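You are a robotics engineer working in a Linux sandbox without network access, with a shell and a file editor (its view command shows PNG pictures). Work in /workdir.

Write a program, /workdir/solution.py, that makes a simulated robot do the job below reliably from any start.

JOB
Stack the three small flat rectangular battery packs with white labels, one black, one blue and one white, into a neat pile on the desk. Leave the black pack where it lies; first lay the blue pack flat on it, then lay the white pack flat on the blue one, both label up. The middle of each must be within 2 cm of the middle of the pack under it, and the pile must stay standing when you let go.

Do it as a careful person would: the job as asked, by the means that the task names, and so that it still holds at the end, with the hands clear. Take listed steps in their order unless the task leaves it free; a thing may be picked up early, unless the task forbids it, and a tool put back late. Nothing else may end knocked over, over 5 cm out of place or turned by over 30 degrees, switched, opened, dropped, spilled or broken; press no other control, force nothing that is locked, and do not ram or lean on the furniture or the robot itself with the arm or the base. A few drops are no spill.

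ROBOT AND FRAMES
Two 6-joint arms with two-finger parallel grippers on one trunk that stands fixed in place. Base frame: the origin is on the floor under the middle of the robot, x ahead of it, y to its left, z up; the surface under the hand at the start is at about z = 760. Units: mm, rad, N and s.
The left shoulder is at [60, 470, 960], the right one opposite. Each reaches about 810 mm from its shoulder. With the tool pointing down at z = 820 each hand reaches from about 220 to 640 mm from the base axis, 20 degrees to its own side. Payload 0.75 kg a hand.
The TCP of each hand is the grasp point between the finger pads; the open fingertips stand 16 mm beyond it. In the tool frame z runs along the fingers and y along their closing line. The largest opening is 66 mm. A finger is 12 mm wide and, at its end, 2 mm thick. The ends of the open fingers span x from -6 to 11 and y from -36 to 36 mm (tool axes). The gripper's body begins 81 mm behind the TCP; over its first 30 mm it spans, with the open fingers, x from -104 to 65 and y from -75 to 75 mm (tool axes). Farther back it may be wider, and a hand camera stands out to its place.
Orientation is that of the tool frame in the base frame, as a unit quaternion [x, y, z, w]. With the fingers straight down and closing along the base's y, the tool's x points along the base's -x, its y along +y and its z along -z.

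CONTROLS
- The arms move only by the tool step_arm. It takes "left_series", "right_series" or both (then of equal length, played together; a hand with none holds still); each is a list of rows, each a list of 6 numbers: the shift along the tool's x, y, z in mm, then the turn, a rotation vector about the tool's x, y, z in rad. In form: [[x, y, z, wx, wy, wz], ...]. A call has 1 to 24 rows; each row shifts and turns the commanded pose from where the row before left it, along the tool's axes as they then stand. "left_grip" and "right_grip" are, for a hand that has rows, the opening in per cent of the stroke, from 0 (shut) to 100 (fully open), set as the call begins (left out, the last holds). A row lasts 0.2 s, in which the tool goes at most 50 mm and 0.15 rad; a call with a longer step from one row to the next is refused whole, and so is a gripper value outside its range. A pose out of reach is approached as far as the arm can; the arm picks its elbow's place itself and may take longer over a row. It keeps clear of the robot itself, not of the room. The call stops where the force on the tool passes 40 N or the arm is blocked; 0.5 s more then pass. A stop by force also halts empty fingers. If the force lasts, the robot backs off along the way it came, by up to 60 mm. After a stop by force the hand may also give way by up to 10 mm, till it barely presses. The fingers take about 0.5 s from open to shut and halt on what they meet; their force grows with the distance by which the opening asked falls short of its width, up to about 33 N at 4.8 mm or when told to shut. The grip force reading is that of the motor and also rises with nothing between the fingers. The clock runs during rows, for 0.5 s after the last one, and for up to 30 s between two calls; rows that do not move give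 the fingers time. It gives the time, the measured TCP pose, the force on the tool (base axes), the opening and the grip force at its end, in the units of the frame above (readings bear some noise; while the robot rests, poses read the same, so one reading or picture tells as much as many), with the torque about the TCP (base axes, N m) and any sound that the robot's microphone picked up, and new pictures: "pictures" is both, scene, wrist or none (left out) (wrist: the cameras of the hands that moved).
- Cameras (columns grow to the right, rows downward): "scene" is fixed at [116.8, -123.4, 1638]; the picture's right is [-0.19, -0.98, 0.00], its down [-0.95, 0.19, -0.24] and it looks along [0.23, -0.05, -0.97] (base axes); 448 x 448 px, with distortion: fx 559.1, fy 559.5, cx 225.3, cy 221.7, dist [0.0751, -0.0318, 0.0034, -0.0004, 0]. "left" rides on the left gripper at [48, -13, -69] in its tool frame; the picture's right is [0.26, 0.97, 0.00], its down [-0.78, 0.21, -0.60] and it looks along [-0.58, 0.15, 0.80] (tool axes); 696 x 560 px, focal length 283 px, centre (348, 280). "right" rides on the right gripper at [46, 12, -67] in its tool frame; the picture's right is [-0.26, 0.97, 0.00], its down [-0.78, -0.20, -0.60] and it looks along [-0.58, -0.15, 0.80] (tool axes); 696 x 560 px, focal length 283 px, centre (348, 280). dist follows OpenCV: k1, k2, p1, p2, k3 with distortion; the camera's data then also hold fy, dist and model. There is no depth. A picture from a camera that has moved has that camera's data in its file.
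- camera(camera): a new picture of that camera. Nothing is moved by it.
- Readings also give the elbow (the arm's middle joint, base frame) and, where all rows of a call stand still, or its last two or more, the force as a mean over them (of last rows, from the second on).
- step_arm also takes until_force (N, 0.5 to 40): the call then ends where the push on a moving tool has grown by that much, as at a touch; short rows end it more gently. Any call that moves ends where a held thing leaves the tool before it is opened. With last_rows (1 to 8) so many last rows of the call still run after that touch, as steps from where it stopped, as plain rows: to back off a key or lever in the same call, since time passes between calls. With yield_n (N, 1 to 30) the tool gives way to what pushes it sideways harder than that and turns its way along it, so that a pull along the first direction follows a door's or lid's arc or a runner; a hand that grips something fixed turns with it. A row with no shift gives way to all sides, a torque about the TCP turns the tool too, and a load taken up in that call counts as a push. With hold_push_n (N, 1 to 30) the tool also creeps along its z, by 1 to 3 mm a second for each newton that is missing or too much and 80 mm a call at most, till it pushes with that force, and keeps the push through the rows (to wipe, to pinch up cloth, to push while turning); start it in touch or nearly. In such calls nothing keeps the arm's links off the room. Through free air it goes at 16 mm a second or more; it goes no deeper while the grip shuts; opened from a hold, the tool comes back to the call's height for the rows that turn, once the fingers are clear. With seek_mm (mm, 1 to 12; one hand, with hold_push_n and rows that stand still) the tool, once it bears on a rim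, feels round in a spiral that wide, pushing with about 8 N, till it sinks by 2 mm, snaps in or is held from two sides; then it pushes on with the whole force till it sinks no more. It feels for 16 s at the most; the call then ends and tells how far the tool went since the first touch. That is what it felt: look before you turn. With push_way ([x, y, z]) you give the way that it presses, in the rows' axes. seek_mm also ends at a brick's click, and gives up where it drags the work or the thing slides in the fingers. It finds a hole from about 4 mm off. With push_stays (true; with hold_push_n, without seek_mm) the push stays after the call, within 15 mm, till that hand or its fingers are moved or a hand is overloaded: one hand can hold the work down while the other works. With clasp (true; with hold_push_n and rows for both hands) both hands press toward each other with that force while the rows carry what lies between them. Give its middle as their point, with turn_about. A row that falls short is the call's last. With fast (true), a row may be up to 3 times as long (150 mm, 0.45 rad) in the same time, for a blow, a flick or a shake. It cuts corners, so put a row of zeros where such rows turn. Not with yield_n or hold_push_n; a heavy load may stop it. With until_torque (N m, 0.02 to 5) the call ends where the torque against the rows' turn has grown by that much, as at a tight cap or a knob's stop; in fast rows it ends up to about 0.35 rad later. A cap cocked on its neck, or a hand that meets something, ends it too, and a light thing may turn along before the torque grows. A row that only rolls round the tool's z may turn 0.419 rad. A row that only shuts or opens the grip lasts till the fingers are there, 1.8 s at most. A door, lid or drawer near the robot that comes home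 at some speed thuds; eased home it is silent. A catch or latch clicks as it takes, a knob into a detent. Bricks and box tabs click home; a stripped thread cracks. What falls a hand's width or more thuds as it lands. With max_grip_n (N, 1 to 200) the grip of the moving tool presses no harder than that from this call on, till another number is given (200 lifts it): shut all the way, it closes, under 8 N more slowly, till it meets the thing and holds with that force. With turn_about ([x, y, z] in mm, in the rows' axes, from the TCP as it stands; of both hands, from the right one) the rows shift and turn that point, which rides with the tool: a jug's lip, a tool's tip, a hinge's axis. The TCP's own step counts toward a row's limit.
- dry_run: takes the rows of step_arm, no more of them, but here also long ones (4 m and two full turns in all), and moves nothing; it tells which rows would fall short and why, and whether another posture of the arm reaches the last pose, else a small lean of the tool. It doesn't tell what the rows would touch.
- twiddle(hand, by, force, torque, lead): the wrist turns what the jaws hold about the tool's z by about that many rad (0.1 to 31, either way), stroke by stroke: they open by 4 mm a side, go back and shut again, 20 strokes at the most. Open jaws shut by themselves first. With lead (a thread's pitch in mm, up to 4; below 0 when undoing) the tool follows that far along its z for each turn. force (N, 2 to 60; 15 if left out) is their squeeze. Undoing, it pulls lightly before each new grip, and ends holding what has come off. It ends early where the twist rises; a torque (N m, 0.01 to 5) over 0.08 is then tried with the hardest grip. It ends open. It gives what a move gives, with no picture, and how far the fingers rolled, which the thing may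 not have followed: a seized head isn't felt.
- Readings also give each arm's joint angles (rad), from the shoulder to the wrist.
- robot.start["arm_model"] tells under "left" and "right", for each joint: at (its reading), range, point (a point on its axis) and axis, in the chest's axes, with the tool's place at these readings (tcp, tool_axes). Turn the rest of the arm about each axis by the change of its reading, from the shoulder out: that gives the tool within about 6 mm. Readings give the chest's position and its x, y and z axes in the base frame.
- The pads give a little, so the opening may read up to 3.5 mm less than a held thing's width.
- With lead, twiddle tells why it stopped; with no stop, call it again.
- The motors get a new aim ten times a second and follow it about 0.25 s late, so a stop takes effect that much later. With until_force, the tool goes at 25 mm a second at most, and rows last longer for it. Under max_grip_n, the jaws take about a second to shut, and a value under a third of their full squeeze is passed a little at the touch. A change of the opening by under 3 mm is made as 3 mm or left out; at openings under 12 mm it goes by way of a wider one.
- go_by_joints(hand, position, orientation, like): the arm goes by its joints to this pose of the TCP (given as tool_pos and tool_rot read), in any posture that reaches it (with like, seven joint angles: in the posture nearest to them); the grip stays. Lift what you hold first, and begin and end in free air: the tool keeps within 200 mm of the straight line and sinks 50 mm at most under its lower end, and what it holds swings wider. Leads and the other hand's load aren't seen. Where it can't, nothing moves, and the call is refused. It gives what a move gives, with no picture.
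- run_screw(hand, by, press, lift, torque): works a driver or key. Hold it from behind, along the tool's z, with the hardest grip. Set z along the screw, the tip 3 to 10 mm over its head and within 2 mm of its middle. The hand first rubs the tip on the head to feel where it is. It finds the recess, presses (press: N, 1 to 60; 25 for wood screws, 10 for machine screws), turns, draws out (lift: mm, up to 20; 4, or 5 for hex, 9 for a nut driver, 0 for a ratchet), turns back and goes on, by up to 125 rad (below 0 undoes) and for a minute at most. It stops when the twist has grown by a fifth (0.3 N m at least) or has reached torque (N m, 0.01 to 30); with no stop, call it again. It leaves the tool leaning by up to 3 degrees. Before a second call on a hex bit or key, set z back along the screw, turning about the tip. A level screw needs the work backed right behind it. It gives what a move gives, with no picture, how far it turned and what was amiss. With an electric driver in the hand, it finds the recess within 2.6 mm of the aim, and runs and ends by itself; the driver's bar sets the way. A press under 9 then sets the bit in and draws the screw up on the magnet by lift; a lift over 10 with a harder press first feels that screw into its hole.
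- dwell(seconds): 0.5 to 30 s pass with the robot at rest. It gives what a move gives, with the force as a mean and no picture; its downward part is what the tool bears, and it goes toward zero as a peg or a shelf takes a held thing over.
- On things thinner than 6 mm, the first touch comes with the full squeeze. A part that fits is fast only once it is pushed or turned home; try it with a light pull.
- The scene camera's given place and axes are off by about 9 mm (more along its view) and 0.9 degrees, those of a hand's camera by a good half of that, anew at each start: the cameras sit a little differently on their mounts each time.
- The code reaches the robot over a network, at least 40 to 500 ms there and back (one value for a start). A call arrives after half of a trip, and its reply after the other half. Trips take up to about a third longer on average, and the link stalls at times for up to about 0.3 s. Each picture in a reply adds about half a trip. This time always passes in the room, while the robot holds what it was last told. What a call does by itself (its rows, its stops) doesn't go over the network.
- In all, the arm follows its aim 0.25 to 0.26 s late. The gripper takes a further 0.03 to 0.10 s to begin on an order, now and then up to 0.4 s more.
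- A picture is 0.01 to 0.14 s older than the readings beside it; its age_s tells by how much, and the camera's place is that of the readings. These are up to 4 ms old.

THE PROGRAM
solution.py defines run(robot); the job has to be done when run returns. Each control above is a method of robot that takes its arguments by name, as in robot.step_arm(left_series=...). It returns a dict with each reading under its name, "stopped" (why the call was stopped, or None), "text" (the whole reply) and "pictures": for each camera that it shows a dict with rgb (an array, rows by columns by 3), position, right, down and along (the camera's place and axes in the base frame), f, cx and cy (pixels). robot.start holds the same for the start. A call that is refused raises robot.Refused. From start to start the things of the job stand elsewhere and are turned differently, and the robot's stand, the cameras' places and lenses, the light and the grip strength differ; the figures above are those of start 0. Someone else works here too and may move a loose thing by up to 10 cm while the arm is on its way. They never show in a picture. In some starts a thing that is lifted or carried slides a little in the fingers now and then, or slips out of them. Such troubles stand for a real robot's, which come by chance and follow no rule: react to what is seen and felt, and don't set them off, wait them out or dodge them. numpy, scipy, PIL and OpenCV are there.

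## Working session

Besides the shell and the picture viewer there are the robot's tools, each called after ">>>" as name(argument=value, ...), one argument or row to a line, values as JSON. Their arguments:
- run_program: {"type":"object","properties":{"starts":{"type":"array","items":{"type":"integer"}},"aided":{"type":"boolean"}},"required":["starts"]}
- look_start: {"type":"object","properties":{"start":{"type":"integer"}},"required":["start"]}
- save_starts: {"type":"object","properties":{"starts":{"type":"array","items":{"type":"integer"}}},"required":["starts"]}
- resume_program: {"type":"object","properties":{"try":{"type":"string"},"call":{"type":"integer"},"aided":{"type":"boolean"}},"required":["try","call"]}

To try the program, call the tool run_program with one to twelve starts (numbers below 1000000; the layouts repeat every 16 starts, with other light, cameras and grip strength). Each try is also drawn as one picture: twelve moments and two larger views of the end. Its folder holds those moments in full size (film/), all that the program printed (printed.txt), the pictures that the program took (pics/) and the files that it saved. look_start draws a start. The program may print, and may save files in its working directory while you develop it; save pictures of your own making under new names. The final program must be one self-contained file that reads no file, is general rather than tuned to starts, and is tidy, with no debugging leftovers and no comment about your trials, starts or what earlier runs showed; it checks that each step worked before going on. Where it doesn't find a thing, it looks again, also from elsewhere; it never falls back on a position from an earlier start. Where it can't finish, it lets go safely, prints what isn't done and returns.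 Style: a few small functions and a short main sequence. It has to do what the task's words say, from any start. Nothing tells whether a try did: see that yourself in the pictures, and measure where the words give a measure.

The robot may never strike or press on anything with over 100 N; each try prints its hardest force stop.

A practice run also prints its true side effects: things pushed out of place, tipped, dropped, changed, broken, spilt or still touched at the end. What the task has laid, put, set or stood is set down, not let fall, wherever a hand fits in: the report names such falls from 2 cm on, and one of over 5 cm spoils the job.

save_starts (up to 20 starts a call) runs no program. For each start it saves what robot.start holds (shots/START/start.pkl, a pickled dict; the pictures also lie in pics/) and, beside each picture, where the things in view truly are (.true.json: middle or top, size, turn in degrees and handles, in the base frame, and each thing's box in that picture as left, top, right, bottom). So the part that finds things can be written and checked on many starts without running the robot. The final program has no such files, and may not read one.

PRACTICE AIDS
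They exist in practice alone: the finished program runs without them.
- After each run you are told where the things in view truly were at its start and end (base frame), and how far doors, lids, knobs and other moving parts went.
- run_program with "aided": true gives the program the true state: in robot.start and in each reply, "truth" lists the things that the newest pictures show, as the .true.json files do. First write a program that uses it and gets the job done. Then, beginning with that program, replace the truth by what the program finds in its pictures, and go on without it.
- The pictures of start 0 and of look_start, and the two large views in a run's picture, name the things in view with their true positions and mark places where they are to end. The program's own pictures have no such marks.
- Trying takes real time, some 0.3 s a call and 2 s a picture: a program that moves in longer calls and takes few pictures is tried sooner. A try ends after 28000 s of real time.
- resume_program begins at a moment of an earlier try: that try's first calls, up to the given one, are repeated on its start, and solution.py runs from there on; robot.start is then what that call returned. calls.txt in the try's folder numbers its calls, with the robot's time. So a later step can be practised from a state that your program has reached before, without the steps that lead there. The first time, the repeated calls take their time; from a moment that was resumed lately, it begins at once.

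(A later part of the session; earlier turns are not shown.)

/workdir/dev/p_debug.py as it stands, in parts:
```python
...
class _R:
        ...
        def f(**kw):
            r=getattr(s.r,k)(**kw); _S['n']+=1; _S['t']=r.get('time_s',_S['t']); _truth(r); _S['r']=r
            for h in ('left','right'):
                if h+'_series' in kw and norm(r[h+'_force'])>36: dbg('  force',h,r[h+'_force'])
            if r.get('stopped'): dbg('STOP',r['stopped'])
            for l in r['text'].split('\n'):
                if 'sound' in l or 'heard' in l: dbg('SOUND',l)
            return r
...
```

```bash
cd /workdir; cat dev/p_task.py; cat dev/p_debug.py; cat dev/load.py; cat dev/sheet.py; ls dev runs
```

```text
# ---------------------------------------------------------------- finding things

def scene(arms):
    """A picture of the desk without the arms in it, and the camera's pose."""
    for arm in arms:
        arm.park()
    picture = arms[0].robot.camera(camera="scene")["pictures"]["scene"]
    return picture, camera_pose(picture)


def places_to_look(arms, name):
    """Where the scene camera shows something like the pack, best first; then all over the desk."""
    picture, camera = scene(arms)
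    likely = []
    for score, pack in likely_places(picture, name, inv(camera) @ pose((420, 0, DESK + THICK)), 900):
        place = camera @ pack
        near = place[0, 3] > 170 and min(arm.overreach(place) for arm in arms) < 130
        if near and len(likely) < 25 and colour_of(picture, pack) == name:
            likely.append((score + fit_print(picture, pack)[0], place))
    ranked = [place for _, place in sorted(likely, key=lambda item: -item[0])]
    yield from [place for i, place in enumerate(ranked) if all(apart(place, p) > 40 for p in ranked[:i])][:3]
    for y, x in itertools.product((80, 200, 320, -80, -200, -320), (280, 420)):
        yield pose((x, y, DESK + THICK))


def find(arms, name):
    """The pose of a pack, made sure of by reading its label with a hand camera."""
    for place in places_to_look(arms, name):
        arm = min(arms, key=lambda arm: arm.overreach(place))
        arm.hover(pose((*place[:2, 3], TRAVEL), (0, 0, arm.bearing(place))))
        pack = arm.sight(name, place, 300)
        if pack is not None:
            return pack
    raise Trouble(f"the {name} pack is nowhere to be seen")


def free_spot(arms, packs, name):
    """A pose for the named pack on a bare part of the desk that both arms reach."""
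    picture, camera = scene(arms)
    image = blur(np.log(picture["rgb"] + np.float32(10)), 1.5)

    def patch(place, size):
        return plane_view(picture, image, inv(camera) @ pose((*place[:2, 3], DESK)), (size, size), 0.25)

    def drawback(spot):
        odd = np.percentile(np.abs(patch(spot, 110) - wood).max(2), 97)
        crowded = max(0, 95 - min(apart(spot, pack) for pack in packs.values()))
        far = max(0, 30 + max(arm.overreach(spot) for arm in arms))
        return 150 * odd + 2 * crowded + far

    wood = np.median([patch(pack, 110) for pack in packs.values()], axis=(0, 1, 2))
    spots = [pose((x, y, DESK + THICK), (0, 0, yaw_of(packs[name])))
             for x in range(240, 450, 10) for y in range(-120, 121, 10)]
    return min(spots, key=drawback)


# ---------------------------------------------------------------- moving a pack

def span_of(grasp):
    """The size of the pack between the fingers."""
    return WIDTH if abs(grasp[1, 1]) > 0.7 else LENGTH


def fingers_fit(hand, span, other):
    """Whether the fingers, opened for this span, come down clear of another pack."""
    tips = [(x, way * (span / 2 + y), 0, 1) for x in (-6, 6) for y in (2, 12) for way in (-1, 1)]
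    x, y, z, _ = inv(other) @ hand @ np.transpose(tips)
    return not np.any((abs(x) < LENGTH / 2 + 2) & (abs(y) < WIDTH / 2 + 2) & (z < -2))


def beside(arm, hand):
    """A pose next to this one, from which the camera sees past the held pack to what lies under it."""
    return pose(flattened(hand)[:3, :3] @ (20, -45 * np.sign(arm.given_mount[1, 3]), 0)) @ hand


def plan(arms, packs, name, target, tried):
    """The easiest way for one arm to bring a pack to the target: cost, arm, grasp and turn at the end."""
    pack, ways = flattened(packs[name]), []
    others = [other for key, other in packs.items() if key != name]
    for arm, quarter, lean, flip in itertools.product(arms, range(4), range(-24, 25, 6), (0, np.pi)):
        depth = THICK - 1.2 - 5 * abs(np.sin(np.radians(lean)))
        grasp = pose((0, 0, -depth), (0, 0, quarter * np.pi / 2)) @ pose(turn=(0, np.radians(lean), 0))
        turn = pose(turn=(0, 0, flip))
        start, end = pack @ grasp, target @ turn @ grasp
        cost = abs(lean) + 14 * (quarter % 2) + flip + arm.strain(start) + arm.strain(end)
        cost += max(0, arm.overreach(beside(arm, end))) / 2
        cost += 60 * sum(not fingers_fit(start, span_of(grasp), other) for other in others)
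        cost += 8 * sum(other is arm and grasp[:2, 1] @ old[:2, 1] > 0.7 for other, old in tried)
        ways.append((cost, arm, grasp, turn))
    return min(ways, key=lambda way: way[0])


def see(arm, packs, name, span=140):
    """Look at a lying pack again and note its pose; returns how far that is from the last one."""
    before = packs.pop(name)
    pack = arm.sight(name, before, span)
    if pack is None:
        raise Trouble(f"the {name} pack is not where it was expected")
    packs[name] = pack
    return apart(before, pack)


def see_held(arm, name):
    """The pose of the pack in the hand, as the camera shows it now."""
    pack = arm.sight(name, arm.hand @ arm.held, 100)
    if pack is None or arm.width < WIDTH - 6:
        raise Trouble(f"the {name} pack does not sit in the {arm.side} hand as it should")
    arm.held = inv(arm.hand) @ pack
    return arm.held


def steer(arm, look, slack):
    """Move the hand to the goal that look() sees, again and again till it is there."""
    for attempt in range(7):
        goal = look()
        error = inv(goal) @ arm.hand
        if np.all(abs(error[:3, 3]) < np.multiply(slack, 1 + attempt / 4)) and norm(rotvec(error[:3, :3])) < 0.05:
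            return
        arm.move(goal, 12)
    raise Trouble(f"the {arm.side} hand does not get to its place")


def approach(arm, packs, name, grasp):
    """Bring the open hand by eye to just over its grasp on a lying pack."""
    def goal(height):
        return flattened(packs[name]) @ grasp @ pose((0, 0, height))

    arm.hover(goal(TRAVEL - DESK))
    for span, next_height in ((300, 65), (200, 30), (140, None)):
        see(arm, packs, name, span)
        if span < 300:
            packs[name] = arm.level_on(packs[name])
        if abs(arm.roll(goal(0))) > 2.95 or arm.overreach(goal(0)) > 0:
            raise Trouble(f"the {name} pack lies otherwise than was planned for")
        if next_height:
            arm.move(goal(next_height), 20)


def pick(arm, packs, name, grasp):
    """Grasp a pack and lift it just over the others."""
    def goal(height):
        if see(arm, packs, name) > 8:
            raise Trouble(f"the {name} pack has moved")
        return flattened(packs[name]) @ grasp @ pose((0, 0, height))

    approach(arm, packs, name, grasp)
    arm.grip(span_of(grasp) + 20)
    steer(arm, lambda: goal(13), (4, 2, 3))
    steer(arm, lambda: goal(0), (4, 2.5, 1))
    arm.source = packs.pop(name)
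    arm.held = inv(arm.hand) @ arm.source
    arm.grip(0)
    if abs(arm.width + 1 - span_of(grasp)) > 4:
        raise Trouble(f"the fingers did not close squarely on the {name} pack")
    arm.move(carried(arm, packs, arm.source), 8)
    see_held(arm, name)


def carried(arm, packs, place):
    """The hand's pose that holds its pack over this place, just clear of the other packs."""
    top = max([place[2, 3] - THICK, DESK + THICK] + [pack[2, 3] for pack in packs.values()])
    return raised(flattened(place), top + THICK + CLEARANCE - place[2, 3]) @ inv(arm.held)


def set_down(arm, depth):
    """Lower the hand till its pack bears on something, by depth at most; then let go and rise."""
    start = arm.hand
    for sunk in np.linspace(0, depth, 1 + int(np.ceil(depth / 2.5)))[1:]:
        arm.follow(arm.line(raised(start, -sunk), 12), learn=False)
        if arm.hand[2, 3] - (start[2, 3] - sunk) > 3:
            break
    arm.grip(arm.width + 20)
    arm.held = None
    arm.move(raised(arm.hand, 35), 8)


def lay(arm, packs, name, end, doubt):
    """Lay the held pack at the end pose, whose height is known to within doubt."""
    def goal(height):
        return raised(end, height) @ inv(see_held(arm, name))

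    arm.move(carried(arm, packs, end), 15)
    steer(arm, lambda: goal(doubt + 9), (3, 2, 3))
    steer(arm, lambda: goal(doubt + 3), (2, 1.2, 1.5))
    set_down(arm, (arm.hand @ arm.held)[2, 3] - end[2, 3] + doubt)
    packs[name] = end
    see(arm, packs, name)


def put_aside(arms, packs, name, tried):
    """Lay a pack on a bare spot from which either arm can take it."""
    spot = free_spot(arms, packs, name)
    cost, arm, grasp, turn = plan(arms, packs, name, spot, tried)
    if cost == np.inf:
        del packs[name]
        raise Trouble(f"the {name} pack is out of reach")
    tried.append((arm, grasp))
    pick(arm, packs, name, grasp)
    lay(arm, packs, name, raised(spot @ turn, min(5, arm.source[2, 3] - spot[2, 3])), 7)
    tried.clear()


def stack(arms, packs, upper, lower, tried):
    """Lay the upper pack on the lower one, and check that it lies there flat and in the middle."""
    def target():
        return raised(flattened(packs[lower]), THICK)

    for name in (lower, upper):
        if name not in packs:
            packs[name] = find(arms, name)
    if apart(packs[upper], packs[lower]) < 50 or plan(arms, packs, upper, target(), [])[0] > 40:
        put_aside(arms, packs, upper, tried)
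    cost, arm, grasp, turn = plan(arms, packs, upper, target(), tried)
    if cost == np.inf:
        del packs[lower]
        raise Trouble(f"the {lower} pack is out of reach")
    tried.append((arm, grasp))
    approach(arm, packs, lower, turn @ grasp)
    pick(arm, packs, upper, grasp)
    end = target() @ turn
    arm.move(beside(arm, carried(arm, packs, end)), 15)
    if see(arm, packs, lower) > 7:
        end = target() @ turn
    lay(arm, packs, upper, end, 1)
    error = inv(end) @ packs[upper]
    if np.any(abs(error[:3, 3]) > (8, 5, 3)) or tilt_of(error) > 5:
        raise Trouble(f"the {upper} pack does not lie squarely on the {lower} one")
    tried.clear()


def withdraw(arms, packs):
    """Put back what is still held, and take both hands away."""
    for arm in arms:
        for _ in range(3):
            try:
                if arm.held is not None and arm.width > 5:
                    arm.move(carried(arm, packs, arm.source), 15)
                    set_down(arm, 50)
                arm.held = None
                arm.park()
                break
            except Trouble as trouble:
                print(trouble)


def run(robot):
    arms = [Arm(robot, "left"), Arm(robot, "right")]
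    arms[0].other, arms[1].other = arms[::-1]
    packs, tried, to_do = {}, [], [("blue", "black"), ("white", "blue")]
    for _ in range(ATTEMPTS):
        try:
            while to_do:
                stack(arms, packs, *to_do[0], tried)
                del to_do[0]
        except (Trouble, robot.Refused) as trouble:
            print(f"Trying again, since {trouble}.")
        withdraw(arms, packs)
        if not to_do:
            print("The pile stands: black, blue, white.")
            return
    for upper, lower in to_do:
        print(f"Not done: the {upper} pack is not laid on the {lower} one.")


# ================= development only
np.set_printoptions(precision=1,suppress=True,linewidth=220)
import builtins, time as _time
_S={'t':0,'n':0,'truth':{}}
_log=open('trace.txt','w')
def dbg(*a): builtins.print('%6.1f c%3d'%(_S['t'],_S['n']),*a,file=_log,flush=True)
def print(*a): builtins.print('%.0f'%_S['t'],*a); dbg('PRINT',*a)
def _truth(r):
    for o in r.get('truth') or []:
        if 'cell pack' in o['name'] and 'goal' not in o['name']: _S['truth'][o['name'].split()[0]]=o
class _R:
    def __init__(s,r): s.r=r; s.start=r.start; s.Refused=r.Refused; _truth(r.start)
    def __getattr__(s,k):
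        def f(**kw):
            r=getattr(s.r,k)(**kw); _S['n']+=1; _S['t']=r.get('time_s',_S['t']); _truth(r); _S['r']=r
            for h in ('left','right'):
                if h+'_series' in kw and norm(r[h+'_force'])>36: dbg('  force',h,r[h+'_force'])
            if r.get('stopped'): dbg('STOP',r['stopped'])
            for l in r['text'].split('\n'):
                if 'sound' in l or 'heard' in l: dbg('SOUND',l)
            return r
        return f
_fit=fit_print
def fit_print(p,k):
    m,q=_fit(p,k); _S['m']=m; _S['fits']=_S.get('fits',0)+1; return m,q
_sight=Arm.sight
def _s(self,name,guess,span=0):
    _S['fits']=0; P=_sight(self,name,guess,span); o=_S['truth'].get(name)
    if P is None: dbg('  sight',self.side[0],name,'NONE fits',_S['fits'],'truth',o and o['centre']); return P
    dbg('  sight',self.side[0],name,'m%.2f n%d'%(_S['m'],_S['fits']),P[:3,3],'yaw%.1f tilt%.1f'%(np.degrees(yaw_of(P)),tilt_of(P)),'inhand',(inv(self.hand)@P)[:3,3],'w',self.width,
        *(('-true',P[:3,3]-o['centre']-[0,0,5],'%.1f'%((np.degrees(yaw_of(P))-o['yaw']+180)%360-180)) if o else ()),'E',np.degrees(rotvec(self.level))[:2])
    return P
Arm.sight=_s
_move=Arm.move
def _m(self,goal,stride=30):
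    a=self.hand; _move(self,goal,stride); dbg('  move',self.side[0],goal[:3,3],'by',goal[:3,3]-a[:3,3],'err',self.hand[:3,3]-goal[:3,3],'%.1fdeg'%np.degrees(norm(rotvec(goal[:3,:3].T@self.hand[:3,:3]))),'over %.0f'%self.overreach(goal))
Arm.move=_m
_grip=Arm.grip
def _g(self,o): a=self.hand; _grip(self,o); dbg('  grip',self.side[0],'%.0f'%o,self.width,'z %.1f'%a[2,3],self.hand[:3,3]-a[:3,3],'cam',(inv(self.given_mount)@self.mount)[:3,3])
Arm.grip=_g
_plan=plan
def plan(arms,packs,name,target,tried):
    c,a,g,t=_plan(arms,packs,name,target,tried); dbg('PLAN',name,'cost %.1f'%c,a.side,'yaw %.0f lean %.0f'%(np.degrees(yaw_of(g)),np.degrees(np.arcsin(-g[2,0]))),'flip',t[0,0]<0,'target',target[:3,3]); return c,a,g,t
def _wrap(n):
    f=globals()[n]
    def g(*a):
        dbg(n.upper(),*[x for x in a if isinstance(x,(str,float,int))]); r=f(*a)
        if n=='stack': print('stacked',a[2],a[1][a[2]][:3,3],'on',a[1][a[3]][:3,3])
        return r
    globals()[n]=g
for _n in ('find','approach','pick','lay','set_down','put_aside','stack','withdraw'): _wrap(_n)
_run=run
def run(robot): _run(_R(robot))
import sys,pickle,time,json,glob,os
os.chdir('/workdir')
exec(open('dev/final.py').read())
cv2.setNumThreads(1)
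np.set_printoptions(precision=1,suppress=True,linewidth=220)
def pic(path):
    path=path[:-4] if path.endswith('.png') else path
    p=json.load(open(path+'.json')); p['rgb']=np.ascontiguousarray(cv2.imread(path+'.png')[:,:,::-1]); return p
import sys,glob,cv2,numpy as np,os
run=sys.argv[1]; pat=sys.argv[2] if len(sys.argv)>2 else '*_[lr]*.png'; sc=float(sys.argv[3]) if len(sys.argv)>3 else .33
fs=sorted(glob.glob(f'/workdir/runs/{run}/pics/{pat}'))
if len(sys.argv)>4: fs=fs[int(sys.argv[4]):int(sys.argv[5])]
W,H=int(696*sc),int(560*sc); n=max(1,1400//W); ims=[]
for f in fs:
    im=cv2.resize(cv2.imread(f),(W,H),interpolation=cv2.INTER_AREA); cv2.putText(im,os.path.basename(f)[:-4],(3,14),0,.45,(0,255,0),1); ims.append(im)
while len(ims)%n: ims.append(np.zeros((H,W,3),np.uint8))
cv2.imwrite('/tmp/f.png',np.vstack([np.hstack(ims[i:i+n]) for i in range(0,len(ims),n)]))
dev:
arm0.py
build.py
build2.py
build3.py
build4.py
exp1.py
exp2.py
final.py
fing.py
kin.py
label.txt
lay.py
load.py
mk.sh
obs0.pkl
obs1.pkl
obs2.pkl
p_arm.py
p_debug.py
p_head.py
p_task.py
p_vision.py
sheet.py
t_find.py
t_fing.py
tmpl.py
vis0.py

runs:
002_start0
003_start0
003_start12
003_start3
006_start0
006_start12
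006_start3
007_start0
007_start3
008_start0
008_start1
009_start0
009_start1
009_start2
009_start3
009_start4
009_start5
```

```bash
cd /workdir; tail -30 runs/009_start3/trace.txt; ls runs/009_start3/pics | tail -12; ls runs/009_start3; cat dev/exp2.py
```

```text
 251.9 c149   move l [366.3 112.9 761.8] by [ -0.5  -2.1 -12.2] err [ 0.6 -1.   1. ] 0.4deg over -104
 252.7 c150   sight l blue m0.98 n1 [366.1 112.8 770.7] yaw-71.1 tilt0.2 inhand [-1.4 -0.4  7.9] w 43.8 -true [ 0.1 -7.2  0.7] -1.1 E [-0.2  0.2]
 254.6 c151   grip l 0 22.8 z 762.8 [ 0.2 -0.6 -0.1] cam [-1.5  0.   5.1]
 257.1 c152   move l [367.  111.6 788.1] by [-0.2  0.6 25.4] err [ 0.9 -0.6 -0.6] 0.2deg over -103
 258.1 c153   sight l blue m0.84 n1 [367.8 111.5 795.6] yaw-71.2 tilt1.1 inhand [-1.1  0.1  7.3] w 22.8 -true [ 0.8 -6.5  0.6] -1.2 E [-0.2  0.2]
 261.1 c154   move l [366.4 181.8 788.7] by [-1.7 71.5  0.3] err [ 0.2 -1.5  1.6] 0.2deg over -152
 261.9 c155   sight l blue m0.86 n1 [366.2 181.5 797.4] yaw-71.0 tilt0.2 inhand [-1.1  0.1  7.2] w 22.8 -true [ 1.2 -6.5 -0.6] -1.0 E [-0.2  0.2]
 264.8 c156   move l [366.4 111.9 788.8] by [ -0.2 -68.6  -1.4] err [-0.2  0.7 -1.2] 0.2deg over -100
 265.6 c157   sight l blue m0.85 n1 [366.  113.3 795.1] yaw-71.3 tilt0.3 inhand [-1.1  0.1  7.4] w 22.8 -true [ 1.  -6.7  0.1] -1.3 E [-0.2  0.2]
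 268.6 c158   move l [366.4 181.8 788.6] by [ 0.2 69.5  0.9] err [ 0.1 -0.3  0.6] 0.2deg over -152
 269.4 c159   sight l blue m0.87 n1 [366.  182.7 796.7] yaw-70.7 tilt0.2 inhand [-1.2  0.   7.4] w 22.8 -true [ 1.  -7.3 -0.3] -1.7 E [-0.2  0.2]
 272.4 c160   move l [366.4 111.8 788.6] by [  0.  -69.9  -0.7] err [ 0.8 -0.6  0.6] 0.3deg over -101
 273.2 c161   sight l blue m0.84 n1 [367.1 111.9 796.6] yaw-71.4 tilt0.3 inhand [-1.1  0.1  7.3] w 22.8 -true [ 1.1 -7.1  0.6] -1.4 E [-0.2  0.2]
 276.2 c162   move l [366.4 181.9 788.7] by [-1.  70.9 -0.6] err [-0.7  0.4  0.2] 0.1deg over -151
 277.1 c163   sight l blue m0.86 n1 [365.3 183.5 796.3] yaw-70.9 tilt0.3 inhand [-1.1  0.   7.3] w 22.8 -true [ 1.3 -6.5  0.3] -1.9 E [-0.2  0.2]
 280.0 c164   move l [366.4 111.8 788.6] by [  0.8 -70.7  -0.3] err [-0.6  1.3 -1.3] 0.4deg over -101
 280.8 c165   sight l blue m0.84 n1 [365.5 114.  794.8] yaw-71.1 tilt0.3 inhand [-1.2  0.1  7.4] w 22.8 -true [ 0.5 -7.  -0.2] -1.1 E [-0.2  0.2]
 280.8 c165 LAY blue 2
 282.4 c166   move l [366.4 111.8 788.6] by [ 0.5 -1.2  1.2] err [-0.3  0.1  0.2] 0.4deg over -101
 283.2 c167   sight l blue m0.85 n1 [366.  112.8 796.3] yaw-71.1 tilt0.4 inhand [-1.2  0.1  7.4] w 22.8 -true [ 1.  -7.2  0.3] -2.1 E [-0.2  0.2]
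 285.0 c168   move l [366.4 111.8 774.3] by [  0.1   0.1 -14.6] err [-0.5 -0.6  0.6] 0.3deg over -101
 285.8 c169   sight l blue m0.84 n1 [365.1 112.1 780.9] yaw-71.0 tilt0.3 inhand [-1.1  0.1  7.3] w 22.8 -true [ 1.1 -6.9 -0.1] -2.0 E [-0.2  0.2]
 286.7 c170   sight l blue m0.84 n1 [364.9 112.4 780.7] yaw-71.1 tilt0.1 inhand [-1.2  0.1  7.4] w 22.8 -true [ 0.9 -7.6 -0.3] -2.1 E [-0.2  0.2]
 288.2 c171   move l [366.4 111.8 768.4] by [ 1.2  0.5 -4.9] err [ 0.9  0.1 -0.1] 0.4deg over -102
 289.1 c172   sight l blue m0.84 n1 [367.3 112.6 775.6] yaw-70.7 tilt0.2 inhand [-1.1  0.1  7.3] w 22.8 -true [ 1.3 -7.4  0.6] -1.7 E [-0.2  0.2]
 289.1 c172 SET_DOWN 6.889750663189943
 296.2 c176   grip l 43 42.8 z 762.8 [ 0.6  0.1 -0.1] cam [-1.5  0.   5.1]
 299.0 c177   move l [370.  110.7 797.7] by [ 0.  0. 35.] err [-1.3 -0.6 -3.1] 0.4deg over -99
 299.9 c178   sight l blue m0.99 n1 [369.1 112.5 770.3] yaw-70.5 tilt0.6 inhand [ -2.5   0.6 -24.7] w 42.8 -true [ 1.1 -6.5  0.3] -1.5 E [-0.2  0.2]
 299.9 c178 PRINT blue 7.3 7.2/-1/-1 7.4/-1/-1 7.4/-1/-0 7.3/-1/-1 7.3/-1/-1 7.4/-1/-1 ok
198_left.json
198_left.png
200_left.json
200_left.png
202_left.json
202_left.png
203_left.json
203_left.png
206_left.json
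206_left.png
212_left.json
212_left.png
calls.txt
film
film.png
pics
printed.txt
solution.py
trace.txt

def run(robot):
    robot=_R(robot)
    arms = [Arm(robot, "left"), Arm(robot, "right")]
    arms[0].other, arms[1].other = arms[::-1]
    for a in arms: a.park()
    def true(n): o=_S['truth'][n]; return pose(np.array(o['centre'])+[0,0,5],(0,0,np.radians(o['yaw'])))
    for name in ('white','blue'):
      for rep in range(2):
        packs={n:true(n) for n in _S['truth']}; P=packs[name]
        cost,arm,grasp,turn=plan(arms,packs,name,P,[])
        out=[]
        try:
            pick(arm,packs,name,grasp); out.append('%.1f'%arm.held[2,3]); src=arm.source
            for i in range(6):
                G=pose((0,np.sign(arm.shoulder[1])*70*((i+1)%2),0))@src
                arm.move(carried(arm,packs,G),15); h=see_held(arm,name); out.append('%.1f/%.0f/%.0f'%(h[2,3],h[0,3],np.degrees(rotvec((h@grasp)[:3,:3])[1])))
            lay(arm,packs,name,flattened(src),2); out.append('ok')
        except Trouble as e:
            out.append(str(e)[-75:-40] if 'stopped' in str(e) else str(e)); out.append(str(_S['r'][arm.side+'_width']))
            if arm.width<5: arm.held=None; arm.move(raised(arm.hand,40)); arm.grip(66); arm.sight(name,src); out.append(str({k:v for k,v in _S['truth'][name].items() if k not in('name','box')}))
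            withdraw(arms,packs)
        print(name,*out)
```

```bash
cd /workdir; cat runs/008_start0/trace.txt | head -120; ls runs/008_start0/pics | tr '\n' ' '
```

```text
   0.0 c  0 STACK blue black
   0.0 c  0 FIND black
   6.4 c  2   move l [280. 420. 960.] by [-72.9 391.4   5.8] err [ 1.7 -1.6 -1.5] 1.0deg over -307
   8.0 c  3   grip l 66 66.0 z 958.5 [-0.4  0.3  0.2] cam [-0. -0.  0.]
  11.8 c  5   move r [ 280. -420.  960.] by [-133.2  -32.8  -56.3] err [ 0.6  0.6 -0.6] 0.5deg over -307
  13.5 c  6   grip r 66 66.0 z 959.4 [-0.2 -0.1 -0.2] cam [0. 0. 0.]
  21.1 c  9   move r [ 363.9 -110.9  905. ] by [ 83.7 308.5 -53.6] err [-1.2 -3.7 -6.3] 0.9deg over -82
  26.1 c 12   sight r black m0.98 n2 [373.6 -92.  769.8] yaw29.2 tilt3.8 inhand [  33.3    5.7 -111.2] w 66.0 -true [ 3.6 22.  -0.2] -0.8 E [0. 0.]
  26.1 c 12 FIND blue
  28.2 c 13   move r [ 360.2 -116.9  905. ] by [ 0.   0.  22.5] err [0.4 1.1 0.6] 0.2deg over -78
  33.1 c 14   move r [ 280. -420.  960.] by [ -80.6 -304.2   54.4] err [-0.8  0.9  4.9] 1.4deg over -320
  34.8 c 15   grip r 66 66.0 z 964.9 [-0.3 -0.2 -0.2] cam [  0.3   4.5 -13.5]
  44.1 c 19   move r [348.8  -0.4 905. ] by [ 70.2 418.8 -59.7] err [-0.3 -1.4 -2.9] 0.4deg over -15
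  49.1 c 22   sight r blue m0.98 n2 [349.1  14.4 770.1] yaw-70.7 tilt0.9 inhand [  19.3   11.1 -116.5] w 66.0 -true [-4.9 19.4  0.1] -0.7 E [-2.7  2.7]
  49.1 c 22 PLAN blue cost 4.7 right yaw 0 lean -0 flip False target [368.4 -97.2 778.3]
  49.1 c 22 PLAN blue cost 4.7 right yaw 0 lean -0 flip False target [368.4 -97.2 778.3]
  49.1 c 22 APPROACH black
  52.0 c 23   move r [368.4 -97.2 905.8] by [ 18.5 -93.1  18.6] err [-1.2  1.3  2.4] 0.4deg over -80
  57.0 c 26   sight r black m0.98 n1 [371.  -96.8 770.2] yaw29.2 tilt2.1 inhand [   0.5   -2.5 -139.2] w 66.0 -true [ 1.  17.2  0.2] -0.8 E [-2.4  1.8]
  60.0 c 27   move r [ 370.  -101.9  827.8] by [  1.2  -5.3 -81.6] err [-1.1 -0.3 -1.5] 0.3deg over -106
  60.8 c 28   sight r black m0.98 n1 [ 370.5 -101.1  770. ] yaw29.2 tilt1.3 inhand [  2.4   0.4 -55.9] w 66.0 -true [ 0.5 12.9  0. ] -0.8 E [-4.5  2.2]
  62.9 c 29   move r [ 369.8 -100.   792.5] by [  1.    2.4 -33.4] err [0.  0.3 0.4] 0.2deg over -107
  63.8 c 30   sight r black m0.99 n1 [369.4 -99.5 770.4] yaw29.3 tilt0.4 inhand [ -0.2   0.4 -22.3] w 66.0 -true [-0.6 14.5  0.4] -0.7 E [-3.4  2.9]
  63.8 c 30 PICK blue
  63.8 c 30 APPROACH blue
  66.5 c 31   move r [369.7 -99.8 905. ] by [  0.    0.  112.3] err [ 0.  -0.2  1.9] 0.3deg over -87
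  72.0 c 32   move r [350.8  14.8 907.7] by [-18.9 114.8   0.7] err [ 1.2  0.3 -2.1] 0.4deg over -1
  77.0 c 35   sight r blue m0.98 n2 [348.4   7.2 769.1] yaw-70.4 tilt0.1 inhand [   6.5   -3.  -132.1] w 66.0 -true [-5.6 12.2 -0.9] -0.4 E [-3.2  2.6]
  80.1 c 36   move r [348.7   7.  826.6] by [ -1.8  -8.2 -74.5] err [0.1 0.2 1.3] 0.2deg over -27
  81.0 c 37   sight r blue m0.98 n1 [349.3   6.1 769.4] yaw-70.6 tilt0.2 inhand [  0.9   0.1 -58.1] w 66.0 -true [-4.7 11.1 -0.6] -0.6 E [-3.3  2.5]
  83.1 c 38   move r [349.3   6.3 791.9] by [  0.5  -0.6 -35.6] err [ 0.3  0.9 -0.2] 0.4deg over -31
  84.0 c 39   sight r blue m0.96 n1 [349.7   6.  770. ] yaw-70.6 tilt0.7 inhand [  1.1  -0.3 -21.4] w 66.0 -true [-4.3 11.  -0. ] -0.6 E [-3.1  2.5]
  86.1 c 40   grip r 44 44.0 z 791.4 [-0.3 -1.3 -2.3] cam [  0.3   4.5 -13.5]
  87.1 c 41   sight r blue m0.96 n1 [349.8   5.6 769.5] yaw-70.7 tilt0.7 inhand [  0.    0.3 -19.5] w 44.0 -true [-4.2 10.6 -0.5] -0.7 E [-3.3  1.8]
  89.0 c 42   move r [349.8   5.6 775. ] by [  0.5  -0.  -14. ] err [-0.5 -0.2 -0.9] 0.1deg over -32
  89.9 c 43   sight r blue m0.94 n1 [349.7   5.5 769.9] yaw-70.7 tilt0.5 inhand [-1.1  1.3 -2.5] w 44.0 -true [-4.3 10.5 -0.1] -0.7 E [-3.3  1.8]
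  90.9 c 44   sight r blue m0.94 n1 [349.7   5.4 769.9] yaw-70.7 tilt0.3 inhand [-1.1  1.2 -2.6] w 44.0 -true [-4.3 10.4 -0.1] -0.7 E [-3.3  1.8]
  92.7 c 45   move r [349.7   5.4 762.4] by [  0.8   1.4 -10.1] err [-0.8 -1.9 -0.8] 0.7deg over -32
  93.6 c 46   sight r blue m0.90 n1 [349.6   5.4 769.8] yaw-70.6 tilt0.5 inhand [-1.5  1.3  8.5] w 44.0 -true [-4.4 10.4 -0.2] -0.6 E [-3.3  1.8]
  95.6 c 47   grip r 0 22.8 z 761.3 [ 1.1 -0.3 -0.3] cam [  0.3   4.5 -13.5]
  98.2 c 48   move r [348.8   3.4 787.9] by [-1.1  0.3 26.9] err [ 0.1 -0.7 -0.5] 0.2deg over -29
  99.0 c 49   sight r blue m0.84 n1 [348.3   4.3 795.8] yaw-71.4 tilt0.9 inhand [-1.5 -0.3  8. ] w 22.8 -true [-3.7 10.3 -1.2] -0.4 E [-3.3  1.8]
 109.5 c 51   move r [ 410.4 -127.8  788.3] by [  61.4 -130.7    0.5] err [1.8 0.5 2.3] 0.7deg over -95
 110.4 c 52   sight r black m0.98 n1 [ 371.6 -100.7  769.6] yaw29.3 tilt0.8 inhand [-22.   43.8 -20.2] w 22.8 -true [ 1.6 13.3 -0.4] -0.7 E [-3.3  1.8]
 110.4 c 52 LAY blue 1
 113.0 c 53   move r [370.7 -98.6 788.3] by [-41.4  28.8  -2.4] err [-0.7  0.7  0.9] 0.2deg over -100
 113.9 c 54   sight r blue m0.99 n1 [367.9 -98.9 794.8] yaw29.4 tilt1.7 inhand [-2.2 -0.1  5.4] w 22.8 -true [-0.1 14.1  0.8] -0.6 E [-3.3  1.8]
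 115.7 c 55   move r [371.3 -98.4 784.9] by [ 1.5 -0.5 -4.5] err [-0.6 -0.4  1.2] 0.2deg over -97
 116.6 c 56   sight r blue m0.99 n1 [369.1 -99.8 791.6] yaw29.3 tilt0.2 inhand [-2.2 -0.1  5.4] w 22.8 -true [ 0.1 14.2 -0.4] -0.7 E [-3.3  1.8]
 117.5 c 57   sight r blue m0.99 n1 [369.3 -99.8 791.5] yaw29.3 tilt0.1 inhand [-2.2 -0.1  5.4] w 22.8 -true [ 0.3 14.2 -0.5] -0.7 E [-3.3  1.8]
 119.2 c 58   move r [371.3 -98.4 778.9] by [ 0.2  0.3 -7.1] err [ 1.1 -0.6  0.9] 0.3deg over -97
 120.0 c 59   sight r blue m0.99 n1 [ 370.5 -100.2  785. ] yaw29.0 tilt0.1 inhand [-2.2 -0.1  5.4] w 22.8 -true [ 0.5 13.8  0. ] -1.0 E [-3.3  1.8]
 120.0 c 59 SET_DOWN 5.637564861533292
 126.4 c 63   grip r 43 42.8 z 774.4 [ 0.2 -0.6 -2.4] cam [  0.3   4.5 -13.5]
 129.3 c 64   move r [371.9 -99.9 807. ] by [ 0.  0. 35.] err [-0.   0.5 -2. ] 0.2deg over -94
 130.1 c 65   sight r blue m0.99 n1 [ 370.5 -100.4  779.5] yaw29.1 tilt1.2 inhand [ -1.   -0.2 -26. ] w 42.8 -true [ 0.5 13.6 -0.5] -0.9 E [-3.3  1.8]
 130.1 c 65 PRINT stacked blue [ 370.5 -100.4  779.5] on [ 371.6 -100.7  769.6]
 130.1 c 65 STACK white blue
 130.1 c 65 FIND white
 132.8 c 66   move r [372.1 -99.2 905. ] by [ 0.   0.  99.6] err [-0.5 -0.4  1.1] 0.1deg over -73
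 137.9 c 67   move r [ 280. -420.  960.] by [ -91.6 -320.4   53.9] err [-0.3  0.4  5.7] 1.6deg over -317
 139.8 c 68   grip r 66 65.8 z 965.7 [-0.4 -0.5  0.3] cam [  0.3   4.5 -13.5]
 148.8 c 71   move r [ 447.8 -215.8  905. ] by [168.8 204.4 -60.4] err [ 0.2 -2.1 -0.7] 0.1deg over -101
 153.8 c 74   sight r white m0.98 n2 [ 459.2 -208.   769.7] yaw-120.6 tilt1.5 inhand [  17.2    2.9 -122.8] w 65.8 -true [ 6.2  9.  -0.3] -0.6 E [-3.3  1.8]
 153.8 c 74 PLAN white cost 3.1 right yaw 0 lean -0 flip False target [ 370.5 -100.4  789.5]
 153.8 c 74 PLAN white cost 3.1 right yaw 0 lean -0 flip False target [ 370.5 -100.4  789.5]
 153.8 c 74 APPROACH blue
 157.1 c 75   move r [ 370.5 -100.4  917. ] by [-77.8 117.7  24.1] err [ 1.6 -2.4  0.2] 0.4deg over -81
 162.1 c 78   sight r blue m0.98 n2 [367.5 -97.8 780.5] yaw29.3 tilt1.4 inhand [   0.2    3.  -136. ] w 65.8 -true [-2.5 16.2  0.5] -0.7 E [-2.7  3.2]
 165.2 c 79   move r [ 369.8 -100.1  838. ] by [ -0.3   0.3 -78.6] err [-1.  -0.3 -1.1] 0.4deg over -101
 166.3 c 80   sight r blue m0.98 n1 [ 370.2 -100.5  780. ] yaw29.2 tilt0.9 inhand [  0.9  -0.5 -56.6] w 65.8 -true [ 0.2 13.5 -0. ] -0.8 E [-3.6  2.2]
 168.3 c 81   move r [ 369.3 -100.6  802.4] by [  0.5   0.  -34.1] err [ 0.9 -0.4 -0.4] 0.3deg over -109
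 169.2 c 82   sight r blue m0.99 n1 [ 369.7 -100.2  780.3] yaw29.3 tilt0.2 inhand [  0.2   0.9 -21.5] w 65.8 -true [-0.3 13.8  0.3] -0.7 E [-3.8  3.1]
 169.2 c 82 PICK white
 169.2 c 82 APPROACH white
 171.9 c 83   move r [ 370.  -101.1  905. ] by [  0.    0.  103.1] err [-0.6  0.9  0.7] 0.2deg over -88
 180.1 c 85   move r [ 456.2 -206.6  907.1] by [  86.8 -106.4    1.4] err [-0.7  0.4 -1.8] 0.3deg over -93
 185.1 c 88   sight r white m0.97 n2 [ 451.4 -213.5  770.9] yaw-120.7 tilt1.4 inhand [   9.1    2.8 -136.4] w 65.8 -true [-1.6  3.5  0.9] -0.7 E [-3.6  3.1]
 188.2 c 89   move r [ 449.8 -210.5  828.2] by [ -4.4  -6.2 -79. ] err [ 1.9 -0.9  1.5] 0.4deg over -117
 189.0 c 90   sight r white m0.98 n1 [ 450.4 -210.8  770.4] yaw-120.5 tilt0.3 inhand [  0.2  -1.5 -58.8] w 65.8 -true [-2.6  6.2  0.4] -0.5 E [-2.4  3.7]
 191.1 c 91   move r [ 450.7 -210.9  792.9] by [ -0.8   0.6 -36.3] err [-0.9  0.8  0.2] 0.1deg over -120
 192.0 c 92   sight r white m0.99 n1 [ 450.7 -211.   770.5] yaw-120.8 tilt0.3 inhand [  0.2   1.4 -22.5] w 65.8 -true [-2.3  6.   0.5] -0.8 E [-2.4  3.4]
 194.1 c 93   grip r 44 43.8 z 792.9 [-1.3  0.5 -1.1] cam [  0.3   4.5 -13.5]
 194.9 c 94   sight r white m0.99 n1 [ 450.5 -211.1  770.3] yaw-120.7 tilt0.3 inhand [  0.2   2.7 -21.5] w 43.8 -true [-2.5  5.9  0.3] -0.7 E [-2.7  3.3]
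 196.9 c 95   move r [ 450.5 -211.1  775.8] by [  2.1  -1.6 -16. ] err [ 0.1 -0.1  0.5] 0.3deg over -122
 197.8 c 96   sight r white m0.98 n1 [ 450.7 -211.3  770.5] yaw-120.7 tilt0.4 inhand [-0.3  0.1 -5.4] w 43.8 -true [-2.3  5.7  0.5] -0.7 E [-2.7  3.3]
 198.8 c 97   sight r white m0.98 n1 [ 450.6 -211.1  770.7] yaw-120.7 tilt0.3 inhand [-0.5  0.1 -5.1] w 43.8 -true [-2.4  5.9  0.7] -0.7 E [-2.7  3.3]
 200.6 c 98   move r [ 450.6 -211.1  763.2] by [  0.4   0.4 -12.6] err [-0.8 -1.2 -0.8] 0.3deg over -122
 201.4 c 99   sight r white m0.99 n1 [ 450.6 -211.3  770.6] yaw-120.8 tilt0.1 inhand [-1.4  0.2  8.4] w 43.8 -true [-2.4  5.7  0.6] -0.8 E [-2.7  3.3]
 203.4 c100   grip r 0 22.8 z 762.2 [ 0.4  0.2 -0.3] cam [  0.3   4.5 -13.5]
 206.3 c101   move r [ 449.7 -212.4  797.9] by [-0.5 -0.2 36. ] err [-0.7 -0.5 -0.9] 0.5deg over -121
 207.2 c102   sight r white m0.98 n1 [ 449.7 -211.6  802.2] yaw-121.6 tilt1.7 inhand [-1.2 -0.1  4.8] w 22.8 -true [-2.3  6.4  1.2] -0.6 E [-2.7  3.3]
 216.5 c104 STOP stopped in row 14 (right hand): the held thing left the tool; the commanded pose is now the measured one
 216.5 c104 PRINT Trying again, since the right arm was stopped: stopped in row 14 (right hand): the held thing left the tool; the commanded pose is now the measured one.
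 216.5 c104 WITHDRAW
 219.0 c105   move r [ 425.5 -160.9  905. ] by [  0.    0.  106.3] err [ 2.   1.6 10. ] 1.1deg over -88
 223.7 c106   move r [ 280. -420.  960.] by [-147.5 -260.7   45. ] err [0.4 2.1 5.9] 2.0deg over -322
 225.8 c107   grip r 66 65.6 z 965.9 [-1.2 -0.7 -0.9] cam [  0.3   4.5 -13.5]
 226.7 c108 STACK white blue
 226.7 c108 FIND white
 234.9 c110   move r [ 332. -167.  905.] by [ 53.  251.4 -59.7] err [-1.5 -3.7 -3.3] 0.8deg over -161
 239.9 c113   sight r white NONE fits 8 truth [408.0, -190.0, 765.0]
 244.8 c114   move r [ 300. -402.  905.] by [ -29.5 -230.8   15. ] err [-0.3  2.   3.7] 0.5deg over -318
 249.8 c117   sight r white NONE fits 6 truth [408.0, -190.0, 765.0]
 255.9 c118   move r [363. -47. 905.] by [ 63.5 354.2  -4.1] err [ 1.2 -2.1 -3.6] 0.7deg over -47
 260.8 c121   sight r white NONE fits 7 truth [408.0, -190.0, 765.0]
 267.2 c122   move r [ 280. -420.  960.] by [ -83.1 -370.6   70.1] err [-0.6  1.4  5.8] 1.8deg over -322
 268.9 c123   grip r 66 65.6 z 965.8 [-0.3 -0.1 -0.1] cam [  0.3   4.5 -13.5]
 275.0 c125   move l [280.  80. 905.] by [  -1.1 -338.7  -53.4] err [-2.7  5.3 -5.8] 1.7deg over -104
 280.0 c128   sight l white NONE fits 7 truth [408.0, -190.0, 765.0]
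 283.8 c129   move l [420.  80. 905.] by [147.5  -6.4  17.5] err [ 0.5  0.2 -1. ] 0.3deg over -21
 288.8 c132   sight l white NONE fits 3 truth [408.0, -190.0, 765.0]
 292.6 c133   move l [280. 200. 905.] by [-139.6  119.8    7.9] err [ 1.  -0.2  5.4] 0.8deg over -204
 297.6 c136   sight l white NONE fits 3 truth [408.0, -190.0, 765.0]
 301.0 c137   move l [420. 200. 905.] by [139.5   0.3  -8.1] err [ 1.1  0.3 -1.5] 0.4deg over -102
 306.0 c140   sight l white NONE fits 1 truth [408.0, -190.0, 765.0]
 309.6 c141   move l [280. 320. 905.] by [-140.4  120.2    5.5] err [ 0.6 -0.6  3.5] 0.7deg over -286
 314.6 c144   sight l white NONE fits 4 truth [408.0, -190.0, 765.0]
 318.1 c145   move l [420. 320. 905.] by [138.8   2.1  -6.5] err [-0.4  0.3 -1.7] 0.4deg over -162
 323.1 c148   sight l white NONE fits 3 truth [408.0, -190.0, 765.0]
000_left.json 000_left.png 000_right.json 000_right.png 000_scene.json 000_scene.png 010_scene.json 010_scene.png 015_right.json 015_right.png 022_scene.json 022_scene.png 029_right.json 029_right.png 034_right.json 034_right.png 037_right.json 037_right.png 039_right.json 039_right.png 046_right.json 046_right.png 049_right.json 049_right.png 051_right.json 051_right.png 054_right.json 054_right.png 056_right.json 056_right.png 057_right.json 057_right.png 060_right.json 060_right.png 064_right.json 064_right.png 068_right.json 068_right.png 071_right.json 071_right.png 073_right.json 073_right.png 075_right.json 075_right.png 077_right.json 077_right.png 084_right.json 084_right.png 091_scene.json 091_scene.png 096_right.json 096_right.png 101_right.json 101_right.png 103_right.json 103_right.png 106_right.json 106_right.png 113_right.json 113_right.png 116_right.json 116_right.png 118_right.json 118_right.png 120_right.json 120_right.png 122_right.json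 122_right.png 123_right.json 123_right.png 126_right.json 126_right.png 129_right.json 129_right.png 138_scene.json 138_scene.png 143_right.json 143_right.png 147_right.json 147_right.png 152_right.json 152_right.png 160_left.json 160_left.png 165_left.json 165_left.png 169_left.json 169_left.png 174_left.json 174_left.png 178_left.json 178_left.png 183_left.json 183_left.png 191_right.json 191_right.png 195_right.json 195_right.png 200_right.json 200_right.png 204_right.json 204_right.png 209_right.json 209_right.png 213_right.json 213_right.png 217_scene.json 217_scene.png 221_right.json 221_right.png 226_right.json 226_right.png 230_right.json 230_right.png 238_left.json 238_left.png 242_left.json 242_left.png 246_left.json 246_left.png 251_left.json 251_left.png 255_left.json 255_left.png 259_left.json 259_left.png 267_right.json 267_right.png 271_right.json 271_right.png 276_right.json 276_right.png 280_right.json 280_right.png 284_right.json 284_right.png 289_right.json 289_right.png 293_scene.json 293_scene.png 297_right.json 297_right.png 301_right.json 301_right.png 306_right.json 306_right.png 310_left.json 310_left.png 314_left.json 314_left.png 319_left.json 319_left.png 323_left.json 323_left.png 327_left.json 327_left.png 331_left.json 331_left.png 339_right.json 339_right.png 343_right.json 343_right.png 347_right.json 347_right.png 352_right.json 352_right.png 356_right.json 356_right.png 360_right.json 360_right.png 364_scene.json 364_scene.png 368_right.json 368_right.png 372_right.json 372_right.png 376_right.json 376_right.png 384_left.json 384_left.png 388_left.json 388_left.png 392_left.json 392_left.png 396_left.json 396_left.png 401_left.json 401_left.png 405_left.json 405_left.png 412_right.json 412_right.png 416_right.json 416_right.png 421_right.json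 421_right.png 425_right.json 425_right.png 429_right.json 429_right.png 433_right.json 433_right.png 437_scene.json 437_scene.png 441_right.json 441_right.png 445_right.json 445_right.png 449_right.json 449_right.png 453_left.json 453_left.png 458_left.json 458_left.png 462_left.json 462_left.png 466_left.json 466_left.png 470_left.json 470_left.png 474_left.json 474_left.png 482_right.json 482_right.png 486_right.json 486_right.png 490_right.json 490_right.png 494_right.json 494_right.png 498_right.json 498_right.png 502_right.json 502_right.png 507_scene.json 507_scene.png 511_right.json 511_right.png 515_right.json 515_right.png 519_left.json 519_left.png 523_left.json 523_left.png 527_left.json 527_left.png 532_left.json 532_left.png 536_left.json 536_left.png 540_left.json 540_left.png 544_left.json 544_left.png 551_right.json 551_right.png 555_right.json 555_right.png 560_right.json 560_right.png 564_right.json 564_right.png 568_right.json 568_right.png 572_right.json 572_right.png 576_scene.json 576_scene.png 580_right.json 580_right.png 584_right.json 584_right.png 588_right.json 588_right.png 595_left.json 595_left.png 599_left.json 599_left.png 604_left.json 604_left.png 608_left.json 608_left.png 612_left.json 612_left.png 616_left.json 616_left.png 623_right.json 623_right.png 627_right.json 627_right.png 631_right.json 631_right.png 636_right.json 636_right.png 640_right.json 640_right.png 644_right.json 644_right.png 648_scene.json 648_scene.png 652_right.json 652_right.png 656_right.json 656_right.png 660_right.json 660_right.png 664_left.json 664_left.png 668_left.json 668_left.png 672_left.json 672_left.png 676_left.json 676_left.png 681_left.json 681_left.png 685_left.json 685_left.png 692_right.json 692_right.png 696_right.json 696_right.png 700_right.json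 700_right.png 704_right.json 704_right.png 708_right.json 708_right.png 712_right.json 712_right.png 717_scene.json 717_scene.png 721_right.json 721_right.png 725_right.json 725_right.png 732_left.json 732_left.png 736_left.json 736_left.png 740_left.json 740_left.png 744_left.json 744_left.png 748_left.json 748_left.png 753_left.json 753_left.png 757_left.json 757_left.png 764_right.json 764_right.png 768_right.json 768_right.png 772_right.json 772_right.png 776_right.json 776_right.png 780_right.json 780_right.png 784_right.json 784_right.png 788_scene.json 788_scene.png 792_right.json 792_right.png 799_left.json 799_left.png 806_right.json 806_right.png 813_left.json 813_left.png 817_left.json 817_left.png 821_left.json 821_left.png 826_left.json 826_left.png 830_left.json 830_left.png 834_left.json 834_left.png 841_right.json 841_right.png 845_right.json 845_right.png 849_right.json 849_right.png 853_right.json 853_right.png 857_right.json 857_right.png 861_right.json 861_right.png 865_scene.json 865_scene.png 869_right.json 869_right.png 873_right.json 873_right.png 877_right.json 877_right.png 884_left.json 884_left.png 888_left.json 888_left.png 892_left.json 892_left.png 896_left.json 896_left.png 900_left.json 900_left.png 904_left.json 904_left.png 912_right.json 912_right.png 916_right.json 916_right.png 920_right.json 920_right.png 924_right.json 924_right.png 928_right.json 928_right.png 932_right.json 932_right.png 
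```

```bash
cd /workdir; grep -n -B6 -A3 NONE runs/009_start3/trace.txt | cut -c1-200; grep -c . runs/009_start3/calls.txt; grep -n -i "drop\|fell\|fall" runs/008_start0/printed.txt | head; tail -5 runs/008_start0/printed.txt | cut -c1-400
```

```text
65- 109.9 c 65   move r [ 324.9 -174.3  762.5] by [ -1.2  -0.1 -13. ] err [ 1.  -0.8 -0. ] 0.4deg over -177
66- 110.7 c 66   sight r white m0.97 n1 [ 324.7 -175.   771.5] yaw-124.6 tilt0.2 inhand [-0.4  0.9  9.2] w 43.8 -true [-0.3  4.   1.5] -4.6 E [-0.4 -0.7]
67- 112.7 c 67   grip r 0 22.8 z 762.3 [ 0.3  0.  -0.3] cam [ 3.3  4.8 -8.7]
68- 115.0 c 68   move r [ 325.7 -175.2  786.8] by [-0.4 -0.  24.8] err [ 1.   1.6 -0.9] 0.4deg over -176
69- 115.8 c 69   sight r white m0.97 n1 [ 326.6 -173.7  795.9] yaw-123.6 tilt1.2 inhand [-0.3  0.1  9.7] w 22.8 -true [-0.4  4.3  1.9] -4.6 E [-0.4 -0.7]
70- 118.8 c 70   move r [ 324.8 -244.8  786.3] by [ -2.  -71.3   0.1] err [-0.4  0.9  0.8] 0.3deg over -224
71: 119.5 c 71   sight r white NONE fits 11 truth [324.0, -248.0, 790.0]
72- 119.5 c 71 WITHDRAW
73- 123.5 c 72   move r [ 324.8 -174.8  786.3] by [ 0.4 69.2 -0.9] err [-0.1  0.3  1. ] 0.6deg over -176
74- 123.5 c 72 SET_DOWN 50
178
1486 Trying again, since the white pack is nowhere to be seen.
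1644 Trying again, since the white pack is nowhere to be seen.
1824 Trying again, since the white pack is nowhere to be seen.
1987 Trying again, since the white pack is nowhere to be seen.
1994 Not done: the white pack is not laid on the blue one.
```

```bash
cd /workdir; sed -n 66,73p runs/009_start3/calls.txt | cut -c1-150; ls runs/009_start3/pics | grep png | tr '\n' ' '
```

```text
66 110.7 s step_arm
67 112.7 s step_arm
68 115.0 s step_arm
69 115.8 s step_arm
70 118.8 s step_arm
71 119.5 s step_arm
72 123.5 s step_arm
73 124.9 s step_arm
000_left.png 000_right.png 000_scene.png 013_right.png 016_right.png 018_right.png 021_right.png 023_right.png 024_right.png 027_right.png 031_right.png 033_right.png 036_right.png 038_right.png 041_right.png 043_right.png 046_right.png 048_right.png 051_right.png 052_right.png 054_right.png 062_right.png 069_right.png 072_right.png 074_right.png 077_right.png 079_right.png 080_right.png 083_right.png 086_right.png 089_right.png 118_left.png 120_left.png 122_left.png 125_left.png 127_left.png 128_left.png 130_left.png 134_left.png 136_left.png 138_left.png 141_left.png 143_left.png 145_left.png 148_left.png 150_left.png 152_left.png 153_left.png 155_left.png 162_left.png 169_left.png 171_left.png 174_left.png 176_left.png 178_left.png 179_left.png 181_left.png 185_left.png 187_left.png 189_left.png 191_left.png 194_left.png 196_left.png 198_left.png 200_left.png 202_left.png 203_left.png 206_left.png 212_left.png 
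```

```bash
cd /workdir; python3 -c "
import cv2,numpy as np
cv2.imwrite('/tmp/f.png',np.hstack([cv2.imread('runs/009_start3/pics/%s_right.png'%k) for k in ('086','089')]))"
```

```text
(no output)
```

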